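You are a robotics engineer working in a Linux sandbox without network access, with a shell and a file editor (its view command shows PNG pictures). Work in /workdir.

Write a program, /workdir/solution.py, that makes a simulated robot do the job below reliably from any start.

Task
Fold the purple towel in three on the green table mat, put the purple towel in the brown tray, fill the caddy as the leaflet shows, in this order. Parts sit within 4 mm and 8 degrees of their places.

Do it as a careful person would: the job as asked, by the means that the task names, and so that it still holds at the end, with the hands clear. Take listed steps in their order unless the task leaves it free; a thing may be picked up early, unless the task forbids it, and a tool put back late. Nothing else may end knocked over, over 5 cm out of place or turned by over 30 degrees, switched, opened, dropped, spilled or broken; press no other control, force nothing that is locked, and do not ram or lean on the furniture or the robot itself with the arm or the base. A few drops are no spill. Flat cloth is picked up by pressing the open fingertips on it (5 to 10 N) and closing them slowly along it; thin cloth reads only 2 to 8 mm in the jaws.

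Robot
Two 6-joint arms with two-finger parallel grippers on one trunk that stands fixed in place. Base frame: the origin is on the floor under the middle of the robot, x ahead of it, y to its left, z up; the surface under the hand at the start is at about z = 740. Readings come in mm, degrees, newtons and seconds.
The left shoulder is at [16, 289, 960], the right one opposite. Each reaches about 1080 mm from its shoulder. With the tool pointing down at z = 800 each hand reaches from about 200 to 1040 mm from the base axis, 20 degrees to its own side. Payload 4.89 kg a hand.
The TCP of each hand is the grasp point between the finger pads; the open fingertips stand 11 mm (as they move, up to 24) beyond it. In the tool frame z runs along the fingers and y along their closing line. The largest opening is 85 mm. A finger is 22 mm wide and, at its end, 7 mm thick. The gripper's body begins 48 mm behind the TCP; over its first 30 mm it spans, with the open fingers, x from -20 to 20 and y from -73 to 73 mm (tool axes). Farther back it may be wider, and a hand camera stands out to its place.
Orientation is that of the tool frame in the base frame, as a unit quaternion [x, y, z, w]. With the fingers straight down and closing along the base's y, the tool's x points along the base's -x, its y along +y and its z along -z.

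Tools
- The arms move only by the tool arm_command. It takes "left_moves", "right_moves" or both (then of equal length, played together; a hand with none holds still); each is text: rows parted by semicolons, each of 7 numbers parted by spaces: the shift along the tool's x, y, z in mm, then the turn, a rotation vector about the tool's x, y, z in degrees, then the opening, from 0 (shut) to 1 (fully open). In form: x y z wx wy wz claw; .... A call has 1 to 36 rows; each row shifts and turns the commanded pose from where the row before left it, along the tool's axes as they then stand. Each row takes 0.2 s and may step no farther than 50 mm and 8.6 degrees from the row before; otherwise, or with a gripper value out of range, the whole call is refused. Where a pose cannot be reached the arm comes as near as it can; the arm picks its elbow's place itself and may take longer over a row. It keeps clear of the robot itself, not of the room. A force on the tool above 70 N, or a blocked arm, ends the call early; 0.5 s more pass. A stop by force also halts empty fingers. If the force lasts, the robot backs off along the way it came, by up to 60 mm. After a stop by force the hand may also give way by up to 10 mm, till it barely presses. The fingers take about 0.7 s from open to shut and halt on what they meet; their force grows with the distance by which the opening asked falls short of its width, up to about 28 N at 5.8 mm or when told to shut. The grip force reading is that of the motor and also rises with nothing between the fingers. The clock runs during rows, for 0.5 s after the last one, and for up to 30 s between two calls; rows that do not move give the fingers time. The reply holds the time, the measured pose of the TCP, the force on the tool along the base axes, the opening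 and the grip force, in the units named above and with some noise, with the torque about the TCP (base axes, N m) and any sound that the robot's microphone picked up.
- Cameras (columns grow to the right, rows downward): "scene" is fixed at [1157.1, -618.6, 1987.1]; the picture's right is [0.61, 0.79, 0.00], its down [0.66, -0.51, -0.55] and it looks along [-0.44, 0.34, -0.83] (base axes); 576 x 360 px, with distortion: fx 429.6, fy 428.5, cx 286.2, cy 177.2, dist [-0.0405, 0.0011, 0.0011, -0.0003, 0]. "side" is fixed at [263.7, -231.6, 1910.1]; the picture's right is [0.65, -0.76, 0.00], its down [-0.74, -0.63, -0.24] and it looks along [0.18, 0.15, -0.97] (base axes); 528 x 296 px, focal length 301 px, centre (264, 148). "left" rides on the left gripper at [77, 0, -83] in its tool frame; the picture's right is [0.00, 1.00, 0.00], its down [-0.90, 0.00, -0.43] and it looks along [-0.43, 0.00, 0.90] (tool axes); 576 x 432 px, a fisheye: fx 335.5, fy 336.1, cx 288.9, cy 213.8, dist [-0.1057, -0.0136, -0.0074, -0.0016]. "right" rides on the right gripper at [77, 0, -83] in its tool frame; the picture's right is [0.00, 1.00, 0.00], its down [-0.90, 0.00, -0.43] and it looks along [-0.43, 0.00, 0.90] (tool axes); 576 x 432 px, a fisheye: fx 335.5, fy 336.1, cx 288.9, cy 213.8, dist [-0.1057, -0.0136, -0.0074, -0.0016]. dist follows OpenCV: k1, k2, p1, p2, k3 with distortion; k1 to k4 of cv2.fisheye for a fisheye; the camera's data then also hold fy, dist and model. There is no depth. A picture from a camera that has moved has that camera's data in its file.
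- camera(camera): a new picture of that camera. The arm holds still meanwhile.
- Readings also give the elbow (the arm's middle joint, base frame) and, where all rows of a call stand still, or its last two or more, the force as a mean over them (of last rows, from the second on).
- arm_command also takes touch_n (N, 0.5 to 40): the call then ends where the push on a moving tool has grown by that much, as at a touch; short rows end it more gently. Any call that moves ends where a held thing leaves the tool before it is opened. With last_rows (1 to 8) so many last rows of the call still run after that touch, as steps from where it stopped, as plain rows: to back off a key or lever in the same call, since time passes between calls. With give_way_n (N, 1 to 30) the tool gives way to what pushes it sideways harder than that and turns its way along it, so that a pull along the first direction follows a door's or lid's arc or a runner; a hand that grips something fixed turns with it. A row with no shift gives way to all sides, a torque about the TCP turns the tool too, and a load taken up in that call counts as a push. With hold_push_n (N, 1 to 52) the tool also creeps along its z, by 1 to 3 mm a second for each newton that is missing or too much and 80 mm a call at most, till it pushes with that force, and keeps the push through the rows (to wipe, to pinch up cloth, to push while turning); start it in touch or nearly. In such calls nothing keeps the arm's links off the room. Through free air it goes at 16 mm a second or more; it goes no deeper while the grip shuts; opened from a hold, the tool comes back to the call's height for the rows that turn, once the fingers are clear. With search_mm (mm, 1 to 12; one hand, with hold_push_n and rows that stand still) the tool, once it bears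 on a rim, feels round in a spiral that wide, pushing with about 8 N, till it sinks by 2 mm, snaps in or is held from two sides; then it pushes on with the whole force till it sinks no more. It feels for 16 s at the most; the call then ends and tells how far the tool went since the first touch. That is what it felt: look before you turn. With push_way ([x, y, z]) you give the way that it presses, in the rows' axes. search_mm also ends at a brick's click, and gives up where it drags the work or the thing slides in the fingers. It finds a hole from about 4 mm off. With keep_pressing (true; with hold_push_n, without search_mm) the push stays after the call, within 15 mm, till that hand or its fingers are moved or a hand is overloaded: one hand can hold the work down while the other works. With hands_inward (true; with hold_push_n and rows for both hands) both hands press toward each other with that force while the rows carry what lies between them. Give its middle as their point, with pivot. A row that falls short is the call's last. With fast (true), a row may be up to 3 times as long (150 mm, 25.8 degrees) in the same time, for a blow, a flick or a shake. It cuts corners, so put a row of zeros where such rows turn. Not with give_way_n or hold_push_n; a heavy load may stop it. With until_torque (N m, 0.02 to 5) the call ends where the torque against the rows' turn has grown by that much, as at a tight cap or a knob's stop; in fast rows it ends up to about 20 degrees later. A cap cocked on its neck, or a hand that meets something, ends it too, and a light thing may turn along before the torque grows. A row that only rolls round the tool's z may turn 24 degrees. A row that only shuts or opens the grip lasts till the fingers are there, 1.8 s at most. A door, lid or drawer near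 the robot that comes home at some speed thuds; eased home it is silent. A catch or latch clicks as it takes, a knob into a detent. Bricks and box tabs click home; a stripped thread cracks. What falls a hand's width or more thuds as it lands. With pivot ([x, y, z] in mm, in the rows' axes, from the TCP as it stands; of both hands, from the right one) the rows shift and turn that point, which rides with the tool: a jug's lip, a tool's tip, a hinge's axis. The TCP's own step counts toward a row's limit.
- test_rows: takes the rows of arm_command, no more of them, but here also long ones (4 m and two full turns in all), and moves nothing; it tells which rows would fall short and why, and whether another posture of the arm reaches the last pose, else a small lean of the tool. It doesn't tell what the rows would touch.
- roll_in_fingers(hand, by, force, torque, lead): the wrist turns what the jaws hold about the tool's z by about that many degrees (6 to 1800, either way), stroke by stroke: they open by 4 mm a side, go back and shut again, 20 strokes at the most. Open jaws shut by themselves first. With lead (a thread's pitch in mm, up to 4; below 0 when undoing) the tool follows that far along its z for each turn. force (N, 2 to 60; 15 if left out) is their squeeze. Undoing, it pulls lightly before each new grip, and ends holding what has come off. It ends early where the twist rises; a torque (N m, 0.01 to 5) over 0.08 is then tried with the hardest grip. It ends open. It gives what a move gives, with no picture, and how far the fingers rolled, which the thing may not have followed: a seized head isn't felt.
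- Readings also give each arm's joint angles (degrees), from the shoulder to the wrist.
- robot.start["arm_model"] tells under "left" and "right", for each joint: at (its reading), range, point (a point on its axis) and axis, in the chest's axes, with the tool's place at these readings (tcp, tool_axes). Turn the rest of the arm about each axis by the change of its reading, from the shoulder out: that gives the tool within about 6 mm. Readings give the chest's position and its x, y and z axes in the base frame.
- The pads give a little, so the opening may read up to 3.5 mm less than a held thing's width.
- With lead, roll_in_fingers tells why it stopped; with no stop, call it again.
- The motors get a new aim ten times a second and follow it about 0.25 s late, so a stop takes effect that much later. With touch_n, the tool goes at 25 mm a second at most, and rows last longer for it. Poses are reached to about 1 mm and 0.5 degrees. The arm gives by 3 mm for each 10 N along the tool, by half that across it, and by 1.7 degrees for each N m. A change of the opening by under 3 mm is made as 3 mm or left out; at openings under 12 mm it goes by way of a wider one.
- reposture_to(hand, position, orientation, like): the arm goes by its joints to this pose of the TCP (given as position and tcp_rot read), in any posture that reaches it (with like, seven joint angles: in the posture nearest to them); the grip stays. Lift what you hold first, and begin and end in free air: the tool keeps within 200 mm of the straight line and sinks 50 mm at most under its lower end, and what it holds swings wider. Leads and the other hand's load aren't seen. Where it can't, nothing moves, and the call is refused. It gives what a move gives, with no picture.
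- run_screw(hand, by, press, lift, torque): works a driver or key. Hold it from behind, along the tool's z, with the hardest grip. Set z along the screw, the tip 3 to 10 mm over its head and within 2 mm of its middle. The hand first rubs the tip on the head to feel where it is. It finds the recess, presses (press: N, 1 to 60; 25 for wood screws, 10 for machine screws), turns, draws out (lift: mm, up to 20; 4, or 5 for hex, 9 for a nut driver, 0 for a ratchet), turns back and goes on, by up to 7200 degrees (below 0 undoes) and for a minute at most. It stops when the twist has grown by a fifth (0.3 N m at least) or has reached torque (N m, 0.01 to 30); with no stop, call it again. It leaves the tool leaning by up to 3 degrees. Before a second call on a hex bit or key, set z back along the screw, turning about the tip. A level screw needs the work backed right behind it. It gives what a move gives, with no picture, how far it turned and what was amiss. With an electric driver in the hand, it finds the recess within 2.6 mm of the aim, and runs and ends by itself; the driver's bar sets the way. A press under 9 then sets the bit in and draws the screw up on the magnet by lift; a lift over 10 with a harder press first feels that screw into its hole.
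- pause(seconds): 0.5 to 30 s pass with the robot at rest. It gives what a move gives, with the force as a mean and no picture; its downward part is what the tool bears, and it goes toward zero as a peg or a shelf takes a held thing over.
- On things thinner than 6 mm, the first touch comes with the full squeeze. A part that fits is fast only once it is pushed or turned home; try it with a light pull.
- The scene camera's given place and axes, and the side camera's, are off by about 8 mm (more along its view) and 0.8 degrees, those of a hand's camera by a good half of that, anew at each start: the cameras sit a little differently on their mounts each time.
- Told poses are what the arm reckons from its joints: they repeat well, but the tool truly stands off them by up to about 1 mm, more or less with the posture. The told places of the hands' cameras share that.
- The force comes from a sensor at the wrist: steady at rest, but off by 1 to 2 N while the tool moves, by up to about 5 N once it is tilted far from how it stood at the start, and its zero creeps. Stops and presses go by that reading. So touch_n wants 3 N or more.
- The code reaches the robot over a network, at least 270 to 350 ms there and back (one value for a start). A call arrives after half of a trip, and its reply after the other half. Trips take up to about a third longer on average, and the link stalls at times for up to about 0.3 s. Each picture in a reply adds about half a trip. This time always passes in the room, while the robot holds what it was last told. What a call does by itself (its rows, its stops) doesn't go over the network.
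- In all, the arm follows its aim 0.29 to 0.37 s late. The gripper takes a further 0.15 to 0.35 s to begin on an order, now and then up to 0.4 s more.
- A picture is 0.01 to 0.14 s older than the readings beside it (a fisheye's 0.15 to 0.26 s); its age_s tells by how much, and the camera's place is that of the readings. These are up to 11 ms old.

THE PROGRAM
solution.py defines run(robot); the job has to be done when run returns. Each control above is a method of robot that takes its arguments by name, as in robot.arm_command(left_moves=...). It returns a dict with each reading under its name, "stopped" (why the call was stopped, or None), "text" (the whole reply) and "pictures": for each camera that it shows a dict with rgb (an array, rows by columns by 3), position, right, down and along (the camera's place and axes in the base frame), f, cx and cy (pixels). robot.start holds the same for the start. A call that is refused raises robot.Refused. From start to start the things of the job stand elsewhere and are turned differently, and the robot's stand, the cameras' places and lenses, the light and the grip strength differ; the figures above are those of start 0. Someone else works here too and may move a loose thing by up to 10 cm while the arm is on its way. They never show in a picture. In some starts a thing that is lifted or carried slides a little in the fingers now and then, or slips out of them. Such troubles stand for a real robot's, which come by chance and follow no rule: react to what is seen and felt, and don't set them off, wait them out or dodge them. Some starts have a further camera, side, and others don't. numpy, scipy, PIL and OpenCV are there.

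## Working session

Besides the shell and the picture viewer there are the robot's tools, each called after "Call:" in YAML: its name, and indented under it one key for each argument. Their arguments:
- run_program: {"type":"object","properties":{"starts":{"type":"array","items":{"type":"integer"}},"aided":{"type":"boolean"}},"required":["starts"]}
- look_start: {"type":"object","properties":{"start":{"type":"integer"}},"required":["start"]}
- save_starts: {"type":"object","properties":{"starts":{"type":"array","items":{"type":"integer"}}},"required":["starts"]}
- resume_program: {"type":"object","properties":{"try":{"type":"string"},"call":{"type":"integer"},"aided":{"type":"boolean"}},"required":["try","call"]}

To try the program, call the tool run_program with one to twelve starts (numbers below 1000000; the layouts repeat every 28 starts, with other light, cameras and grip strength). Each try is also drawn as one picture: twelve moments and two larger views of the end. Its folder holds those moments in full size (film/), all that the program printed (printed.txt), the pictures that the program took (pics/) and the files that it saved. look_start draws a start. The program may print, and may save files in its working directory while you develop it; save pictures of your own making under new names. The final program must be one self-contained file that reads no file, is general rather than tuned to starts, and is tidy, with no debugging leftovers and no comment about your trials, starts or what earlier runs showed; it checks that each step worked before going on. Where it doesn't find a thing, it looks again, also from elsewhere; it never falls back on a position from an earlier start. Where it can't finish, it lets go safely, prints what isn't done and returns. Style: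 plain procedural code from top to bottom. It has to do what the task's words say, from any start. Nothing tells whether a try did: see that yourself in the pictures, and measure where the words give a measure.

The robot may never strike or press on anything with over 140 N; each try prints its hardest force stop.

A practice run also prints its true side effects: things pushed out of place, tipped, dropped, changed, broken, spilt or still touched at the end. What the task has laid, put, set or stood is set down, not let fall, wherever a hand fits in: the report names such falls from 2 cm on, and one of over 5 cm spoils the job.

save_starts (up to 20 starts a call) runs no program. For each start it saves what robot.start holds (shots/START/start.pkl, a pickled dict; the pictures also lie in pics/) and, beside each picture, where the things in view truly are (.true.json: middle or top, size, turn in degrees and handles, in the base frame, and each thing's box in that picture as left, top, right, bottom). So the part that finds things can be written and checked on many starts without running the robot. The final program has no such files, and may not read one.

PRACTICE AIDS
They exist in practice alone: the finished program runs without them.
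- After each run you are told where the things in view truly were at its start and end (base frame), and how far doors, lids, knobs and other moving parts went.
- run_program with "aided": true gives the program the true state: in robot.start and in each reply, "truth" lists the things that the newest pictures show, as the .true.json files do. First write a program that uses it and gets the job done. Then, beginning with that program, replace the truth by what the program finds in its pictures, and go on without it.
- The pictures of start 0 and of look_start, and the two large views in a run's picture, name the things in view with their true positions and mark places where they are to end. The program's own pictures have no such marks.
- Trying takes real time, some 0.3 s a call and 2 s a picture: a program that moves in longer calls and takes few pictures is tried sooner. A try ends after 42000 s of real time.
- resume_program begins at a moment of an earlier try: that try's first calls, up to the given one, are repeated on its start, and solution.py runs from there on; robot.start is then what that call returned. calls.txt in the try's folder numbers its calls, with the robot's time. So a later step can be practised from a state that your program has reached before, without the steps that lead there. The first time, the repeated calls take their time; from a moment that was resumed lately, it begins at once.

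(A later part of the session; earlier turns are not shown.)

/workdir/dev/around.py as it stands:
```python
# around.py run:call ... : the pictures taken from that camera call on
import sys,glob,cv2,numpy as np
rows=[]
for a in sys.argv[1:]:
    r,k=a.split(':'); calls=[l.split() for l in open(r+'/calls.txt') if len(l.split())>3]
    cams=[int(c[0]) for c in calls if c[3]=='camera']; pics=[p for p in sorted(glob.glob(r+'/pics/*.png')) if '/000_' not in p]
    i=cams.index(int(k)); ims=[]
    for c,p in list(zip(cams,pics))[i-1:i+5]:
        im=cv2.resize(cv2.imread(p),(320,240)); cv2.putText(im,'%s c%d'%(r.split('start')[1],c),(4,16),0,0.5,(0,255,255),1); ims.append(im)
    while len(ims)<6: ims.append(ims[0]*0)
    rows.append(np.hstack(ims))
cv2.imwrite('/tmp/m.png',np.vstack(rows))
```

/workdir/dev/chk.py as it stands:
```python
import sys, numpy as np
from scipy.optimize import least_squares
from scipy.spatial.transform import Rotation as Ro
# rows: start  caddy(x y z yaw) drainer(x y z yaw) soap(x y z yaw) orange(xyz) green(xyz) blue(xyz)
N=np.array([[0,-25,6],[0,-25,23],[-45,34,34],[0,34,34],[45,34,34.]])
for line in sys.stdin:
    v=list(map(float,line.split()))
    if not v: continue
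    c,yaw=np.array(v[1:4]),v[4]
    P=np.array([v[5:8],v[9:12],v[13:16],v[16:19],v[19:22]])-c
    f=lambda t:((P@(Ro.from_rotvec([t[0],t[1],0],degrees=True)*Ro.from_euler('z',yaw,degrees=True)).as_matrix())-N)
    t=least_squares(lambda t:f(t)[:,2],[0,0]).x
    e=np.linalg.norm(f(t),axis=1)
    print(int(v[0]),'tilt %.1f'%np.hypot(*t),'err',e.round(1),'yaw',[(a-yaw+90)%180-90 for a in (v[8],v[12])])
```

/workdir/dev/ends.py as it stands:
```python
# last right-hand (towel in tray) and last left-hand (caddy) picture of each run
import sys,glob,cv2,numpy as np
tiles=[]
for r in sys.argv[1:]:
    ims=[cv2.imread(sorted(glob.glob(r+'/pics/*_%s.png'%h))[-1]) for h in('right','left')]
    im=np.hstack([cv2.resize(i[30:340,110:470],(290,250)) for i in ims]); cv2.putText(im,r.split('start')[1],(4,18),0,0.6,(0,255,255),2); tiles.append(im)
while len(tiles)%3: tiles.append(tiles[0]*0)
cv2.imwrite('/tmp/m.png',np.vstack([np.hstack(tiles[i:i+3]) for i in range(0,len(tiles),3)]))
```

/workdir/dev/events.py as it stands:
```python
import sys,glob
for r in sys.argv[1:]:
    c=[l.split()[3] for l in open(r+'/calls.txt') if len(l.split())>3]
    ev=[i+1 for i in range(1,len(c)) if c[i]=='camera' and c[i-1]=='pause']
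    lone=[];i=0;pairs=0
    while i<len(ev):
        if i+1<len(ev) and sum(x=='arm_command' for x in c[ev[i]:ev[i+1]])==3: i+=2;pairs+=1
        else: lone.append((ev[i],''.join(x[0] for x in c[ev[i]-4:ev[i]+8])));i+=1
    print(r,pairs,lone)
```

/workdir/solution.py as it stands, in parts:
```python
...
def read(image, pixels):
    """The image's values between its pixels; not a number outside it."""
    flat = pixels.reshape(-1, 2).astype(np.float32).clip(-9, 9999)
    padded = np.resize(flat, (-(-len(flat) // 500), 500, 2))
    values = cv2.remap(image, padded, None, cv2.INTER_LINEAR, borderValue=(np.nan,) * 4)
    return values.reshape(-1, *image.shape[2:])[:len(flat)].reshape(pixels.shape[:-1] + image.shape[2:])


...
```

View /tmp/m.png

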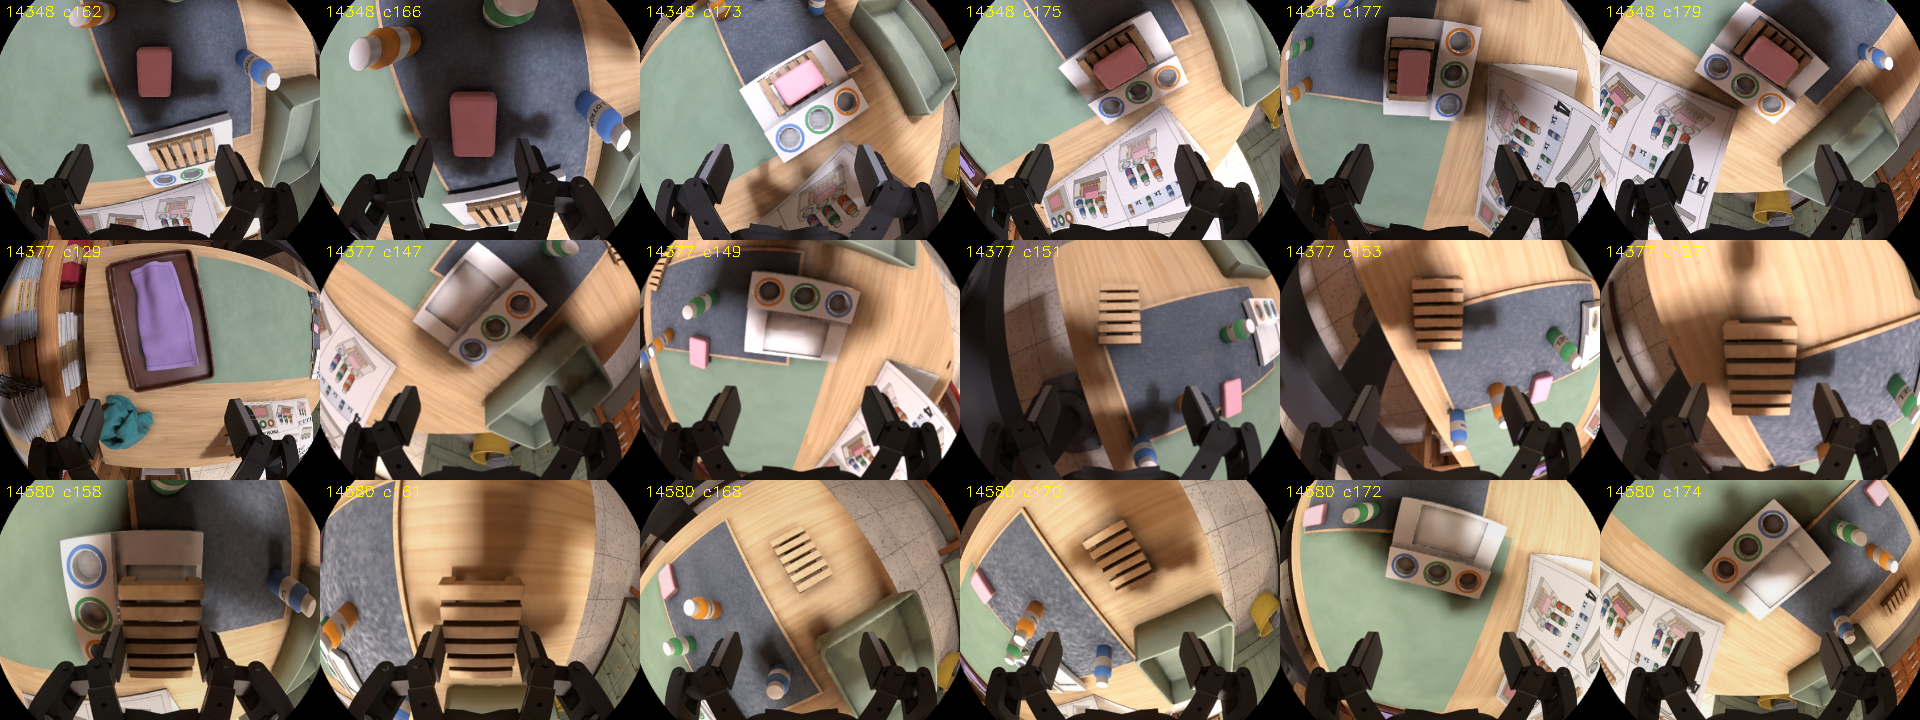

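```bash
cd /workdir && python3 dev/chk.py <<'EOF'
14696 669 140 759 96 693 144 765 -84 693 143 782 -85 640 92 793 635 137 793 630 181 793
14725 529 130 759 175 531 155 765 -4 532 156 782 175 572 92 793 526 96 793 482 100 793
14754 557 11 759 -86 533 8 765 94 533 8 782 94 588 58 793 591 13 793 594 -32 793
14783 491 190 759 -142 475 210 765 -141 476 209 782 38 547 191 793 511 164 793 476 135 793
16800 593 118 759 -120 573 130 765 -121 572 131 782 -120 645 139 793 623 100 793 600 62 793
16829 697 4 759 -57 677 -9 765 122 678 -11 782 123 702 60 793 726 22 793 751 -16 793
16858 710 136 759 154 721 159 765 -26 721 158 782 -25 736 85 793 695 105 793 655 124 793
16887 623 18 759 58 643 4 765 -122 644 6 782 -122 570 -2 793 594 36 793 617 75 793
16916 556 181 759 33 570 160 765 33 569 160 782 -147 500 185 793 537 209 793 575 234 793
16945 511 142 759 -90 486 142 765 90 487 141 782 -90 545 187 793 546 142 793 545 97 793
16974 715 124 759 169 720 149 765 -11 720 148 782 169 753 82 793 708 90 793 664 99 793
17003 688 199 759 37 704 180 765 37 704 180 782 37 632 199 793 667 226 793 703 253 793
17032 659 169 759 -91 634 170 765 -91 635 169 782 -90 693 213 793 693 169 793 692 124 793
17061 623 44 759 -151 612 66 765 -151 611 65 782 -151 679 36 793 640 13 793 601 -9 793
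17090 674 205 759 -159 665 229 765 -160 666 228 782 20 729 189 793 687 173 793 645 157 793
17119 673 181 759 127 693 196 765 -53 694 195 782 -53 673 124 793 646 161 793 620 196 793
EOF
python3 dev/events.py runs/105_* runs/106_* | sed "s/([0-9]*, 'aapc*apaaa[a-z]*'),* *//g"; python3 dev/ends.py runs/105_* runs/106_*
```

```text
14696 tilt 0.0 err [1.6 0.9 0.3 0.6 0.5] yaw [0.0, -1.0]
14725 tilt 0.0 err [0.2 1.4 1.2 0.1 0.8] yaw [1.0, 0.0]
14754 tilt 0.0 err [1.6 1.6 0.3 0.4 0.5] yaw [0.0, 0.0]
14783 tilt 0.0 err [0.7 0.8 0.4 1.2 0.7] yaw [1.0, 0.0]
16800 tilt 0.0 err [1.7 0.8 1.  1.1 0.1] yaw [-1.0, 0.0]
16829 tilt 0.0 err [1.1 2.4 1.  0.7 1.2] yaw [-1.0, 0.0]
16858 tilt 0.0 err [0.5 0.5 0.8 0.5 1.2] yaw [0.0, 1.0]
16887 tilt 0.0 err [1.4 1.3 0.4 0.2 1.3] yaw [0.0, 0.0]
16916 tilt 0.0 err [0.4 0.6 0.3 0.7 0.2] yaw [0.0, 0.0]
16945 tilt 0.0 err [0.  1.4 0.  1.  0. ] yaw [0.0, 0.0]
16974 tilt 0.0 err [0.5 0.6 0.3 0.8 0.4] yaw [0.0, 0.0]
17003 tilt 0.0 err [1.4 1.4 0.4 0.6 0.5] yaw [0.0, 0.0]
17032 tilt 0.0 err [0.6 1.1 0.9 0.6 0.6] yaw [0.0, 1.0]
17061 tilt 0.0 err [1.1 0.9 0.2 1.4 1.7] yaw [0.0, 0.0]
17090 tilt 0.0 err [0.7 1.  0.9 0.9 0.8] yaw [-1.0, -1.0]
17119 tilt 0.0 err [0.1 1.5 0.6 0.5 1.3] yaw [0.0, 0.0]
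runs/105_start14696 8 [(27, 'aapcaaapaaca'), (225, 'aapcaaapaaca'), (270, 'aapcaacacaca')]
runs/105_start14725 6 []
runs/105_start14754 7 []
runs/105_start14783 6 []
runs/105_start16800 7 []
runs/105_start16829 6 [(148, 'aapcaaapaaca')]
runs/105_start16858 6 []
runs/105_start16887 6 [(54, 'aapcaaapaaca'), (174, 'aapccacaccac')]
runs/106_start16916 7 []
runs/106_start16945 6 []
runs/106_start16974 7 []
runs/106_start17003 9 []
runs/106_start17032 7 []
runs/106_start17061 7 []
runs/106_start17090 9 []
runs/106_start17119 6 []
```

View /tmp/m.png

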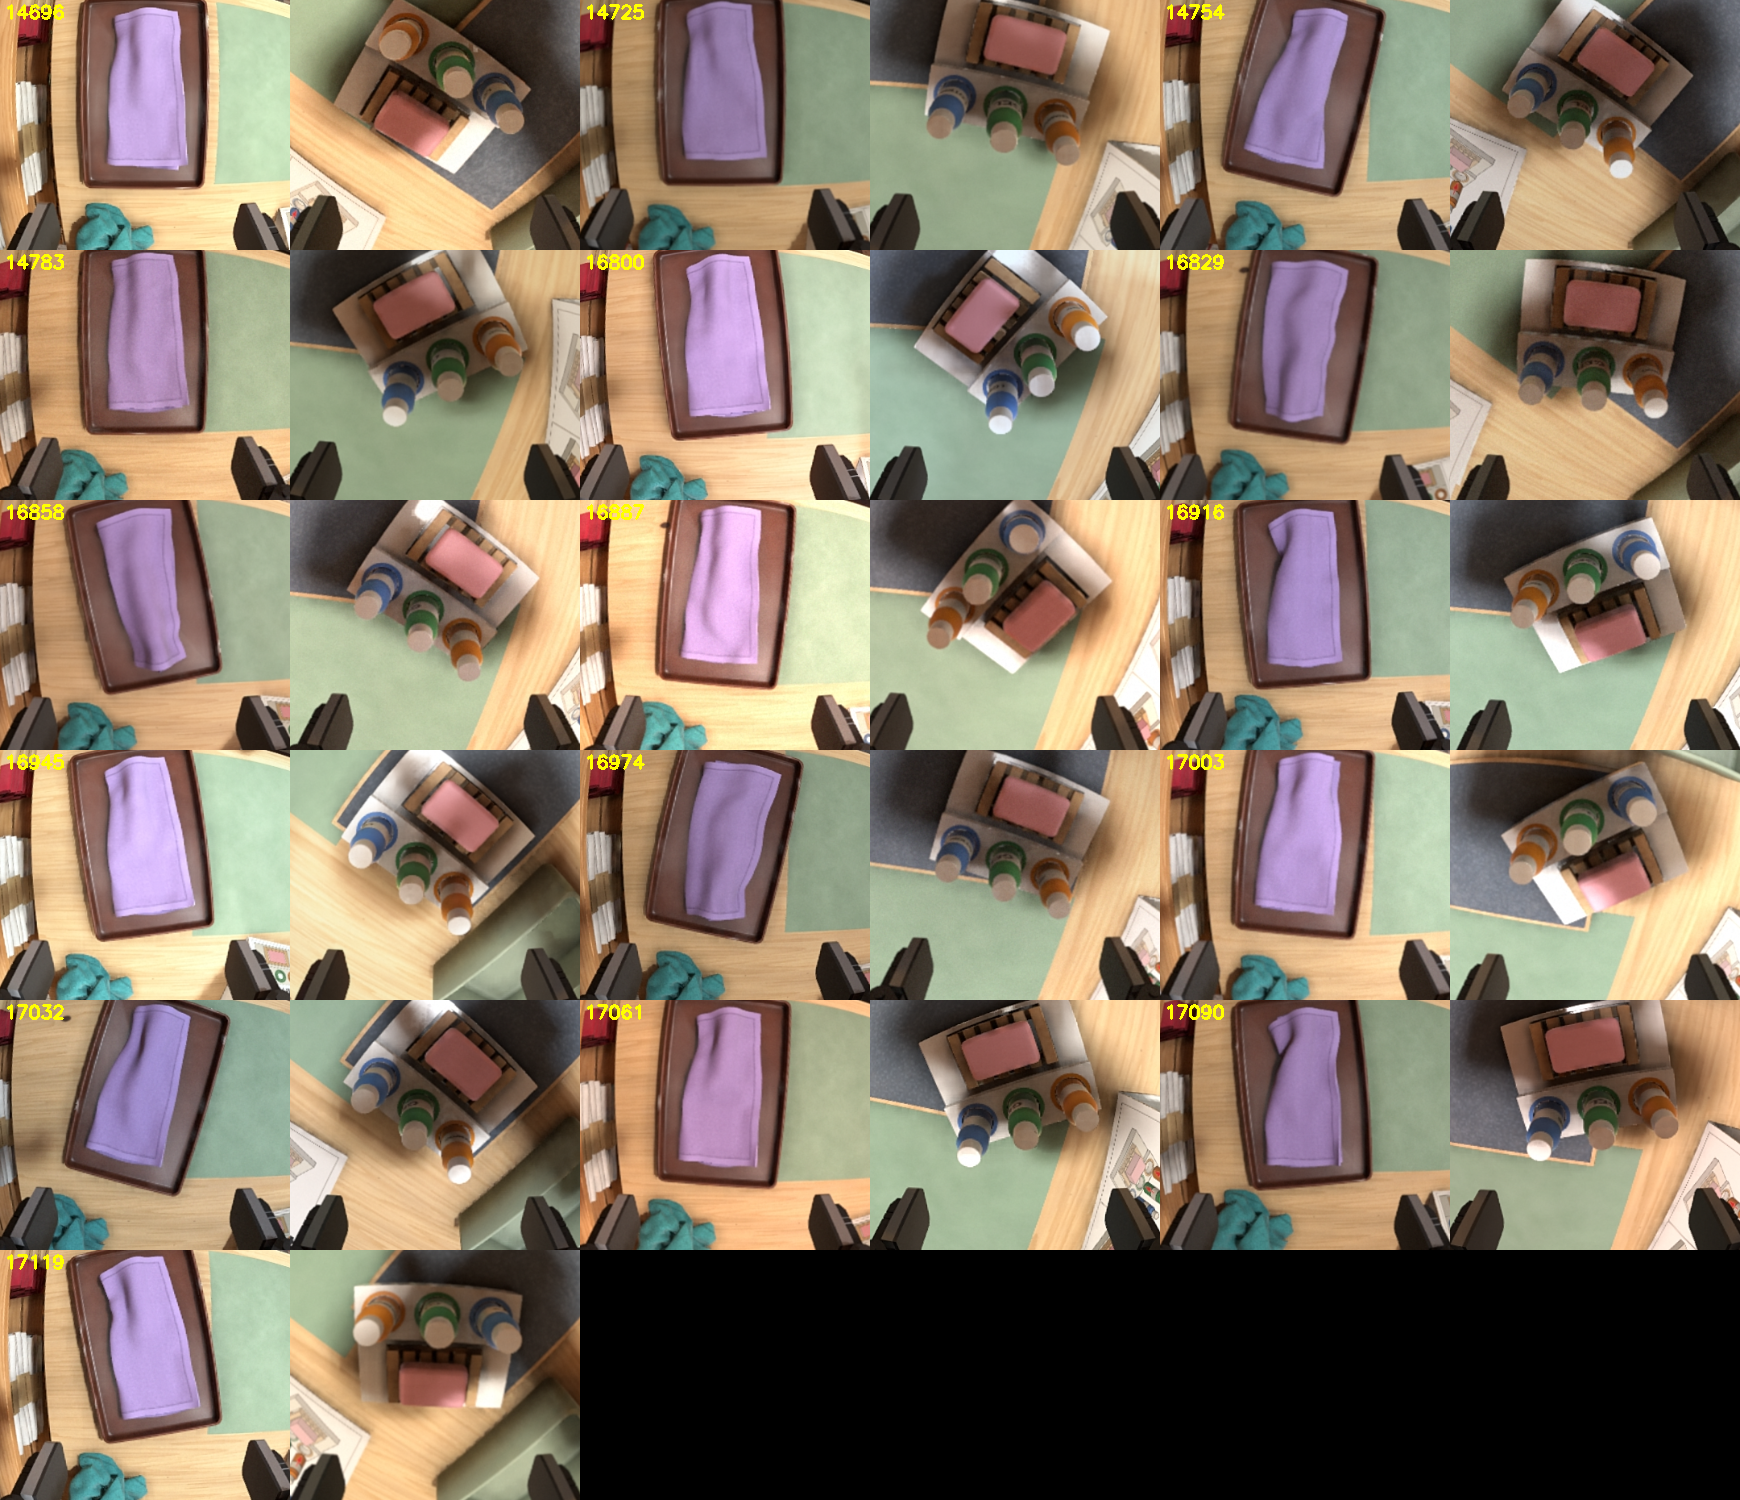

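```bash
cd /workdir && python3 dev/around.py runs/105_start14696:27 runs/105_start14696:225 runs/105_start14696:270 runs/105_start16829:148 runs/105_start16887:54 runs/105_start16887:174; md5sum solution.py runs/103_*/solution.py runs/106_start17119/solution.py; grep -nE "DEV|log\(|open\(|truth|TRUTH|pickle|json|print\(" solution.py; awk 'length>120' solution.py | wc -l; python3 -m pyflakes solution.py 2>&1 | head -3; python3 - <<'EOF'
import ast,re
t=open('/workdir/solution.py').read()
print('unused:',[n.name for n in ast.parse(t).body if isinstance(n,ast.FunctionDef) and len(re.findall(r'\b%s\b'%n.name,t))<2])
EOF
```

```text
6c43ce57e435cf2661a385deb816436e  solution.py
6c43ce57e435cf2661a385deb816436e  runs/103_start14290/solution.py
6c43ce57e435cf2661a385deb816436e  runs/106_start17119/solution.py
372:    red, green, blue = np.moveaxis(np.log(cv2.GaussianBlur(rgb.astype(np.float32), (0, 0), 1.5) + 8), 2, 0)
388:    logs = np.minimum(np.log(cv2.GaussianBlur(rgb, (0, 0), 0.7) + 8) + gains, 5.57)
1668:        print("Done: the towel lies folded in the tray and the caddy is filled.")
1670:        print(f"Stopped because {trouble}. Not done: {', '.join(steps)}.")
0
python3.13: No module named pyflakes
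unused: []
```

View /tmp/m.png

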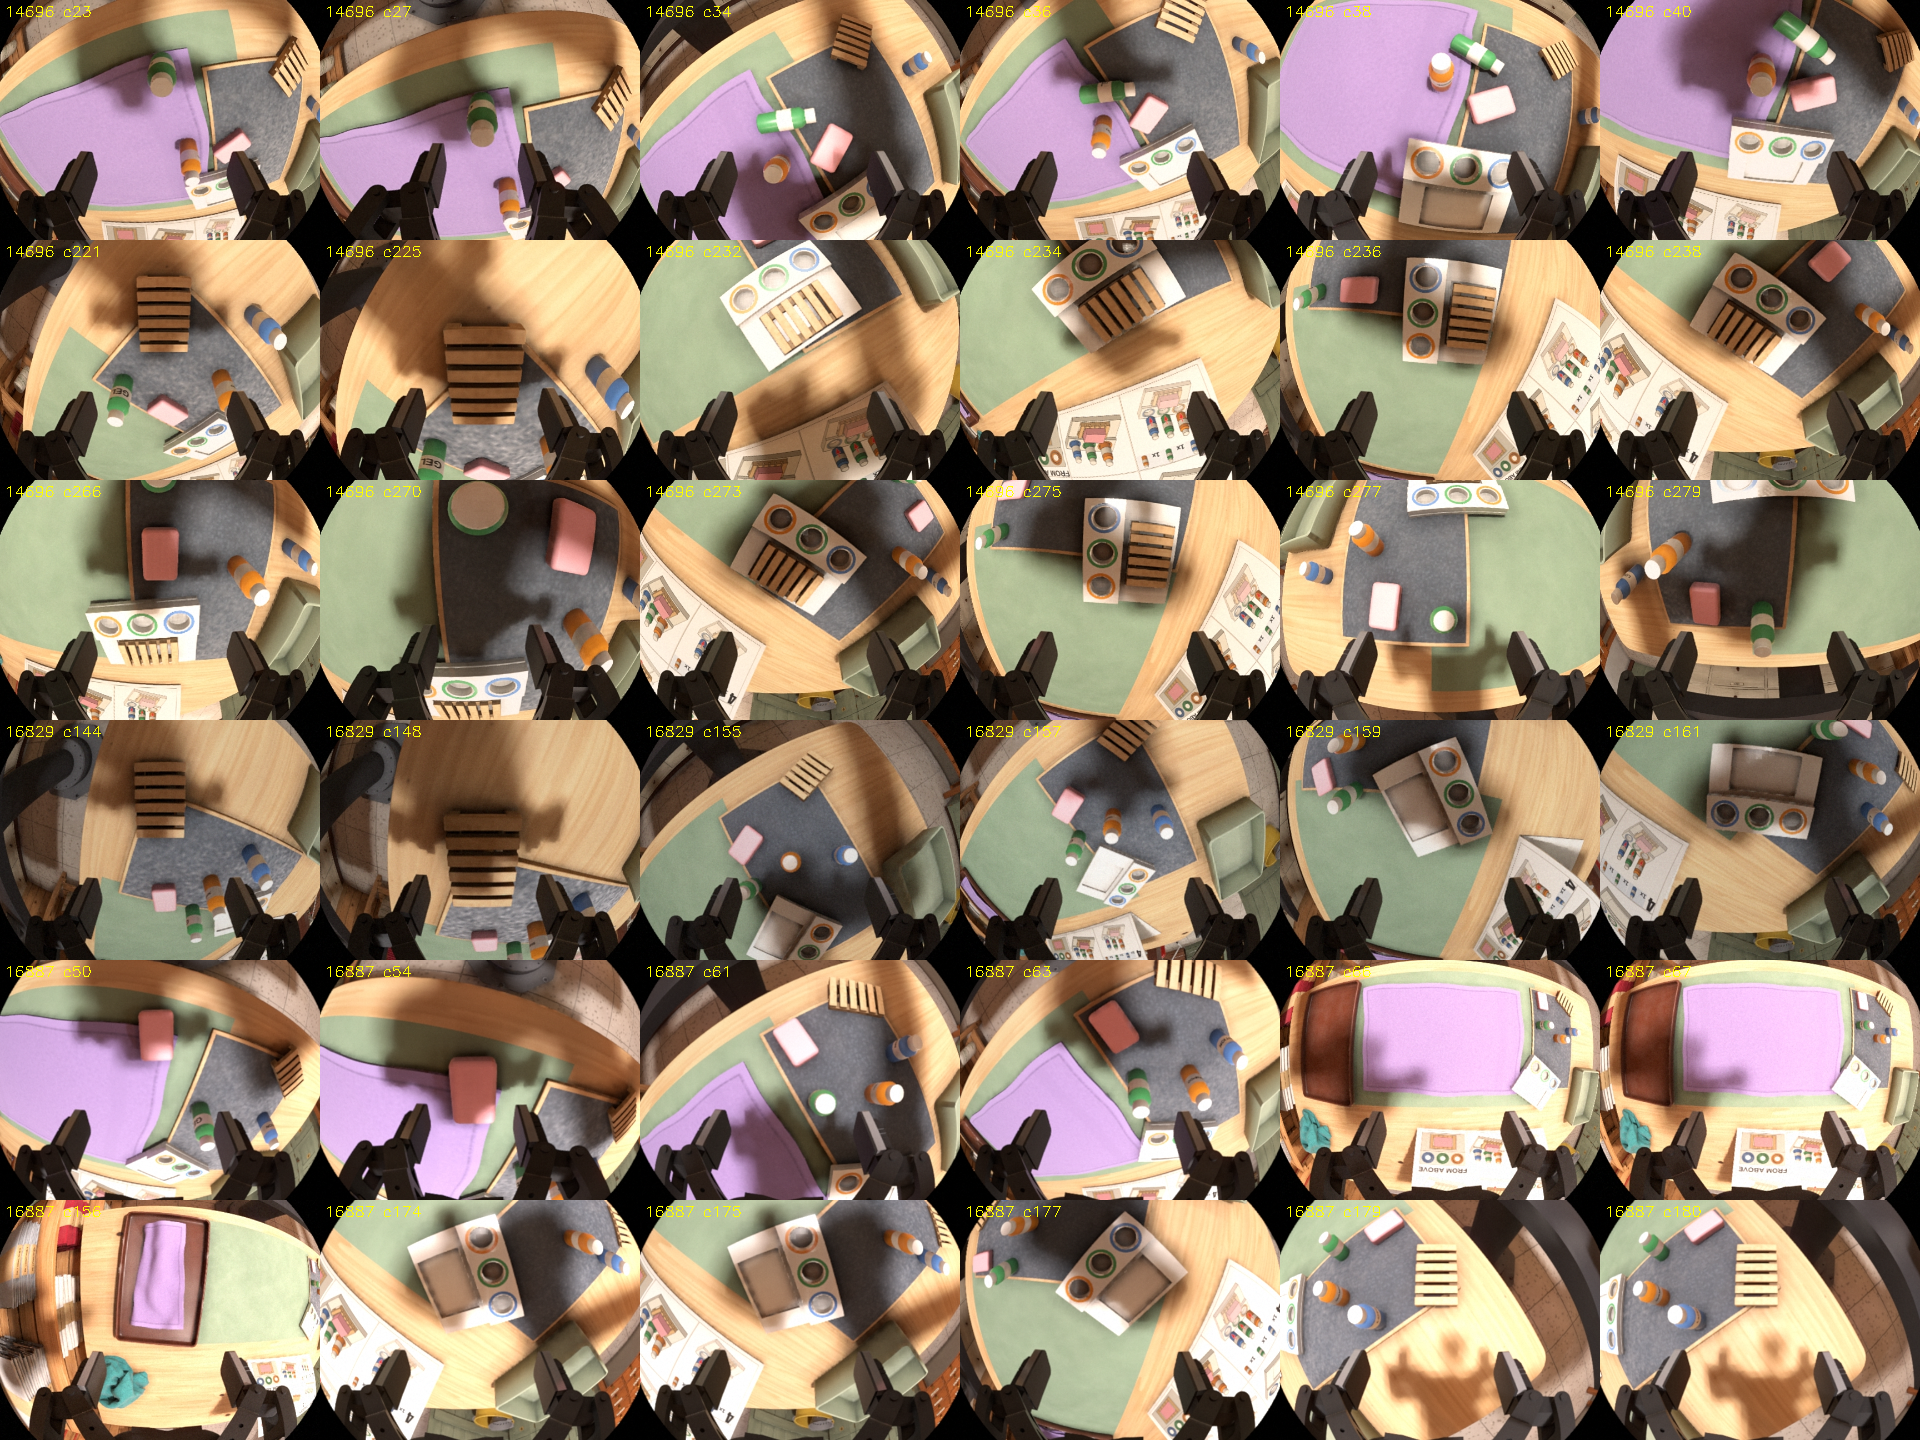

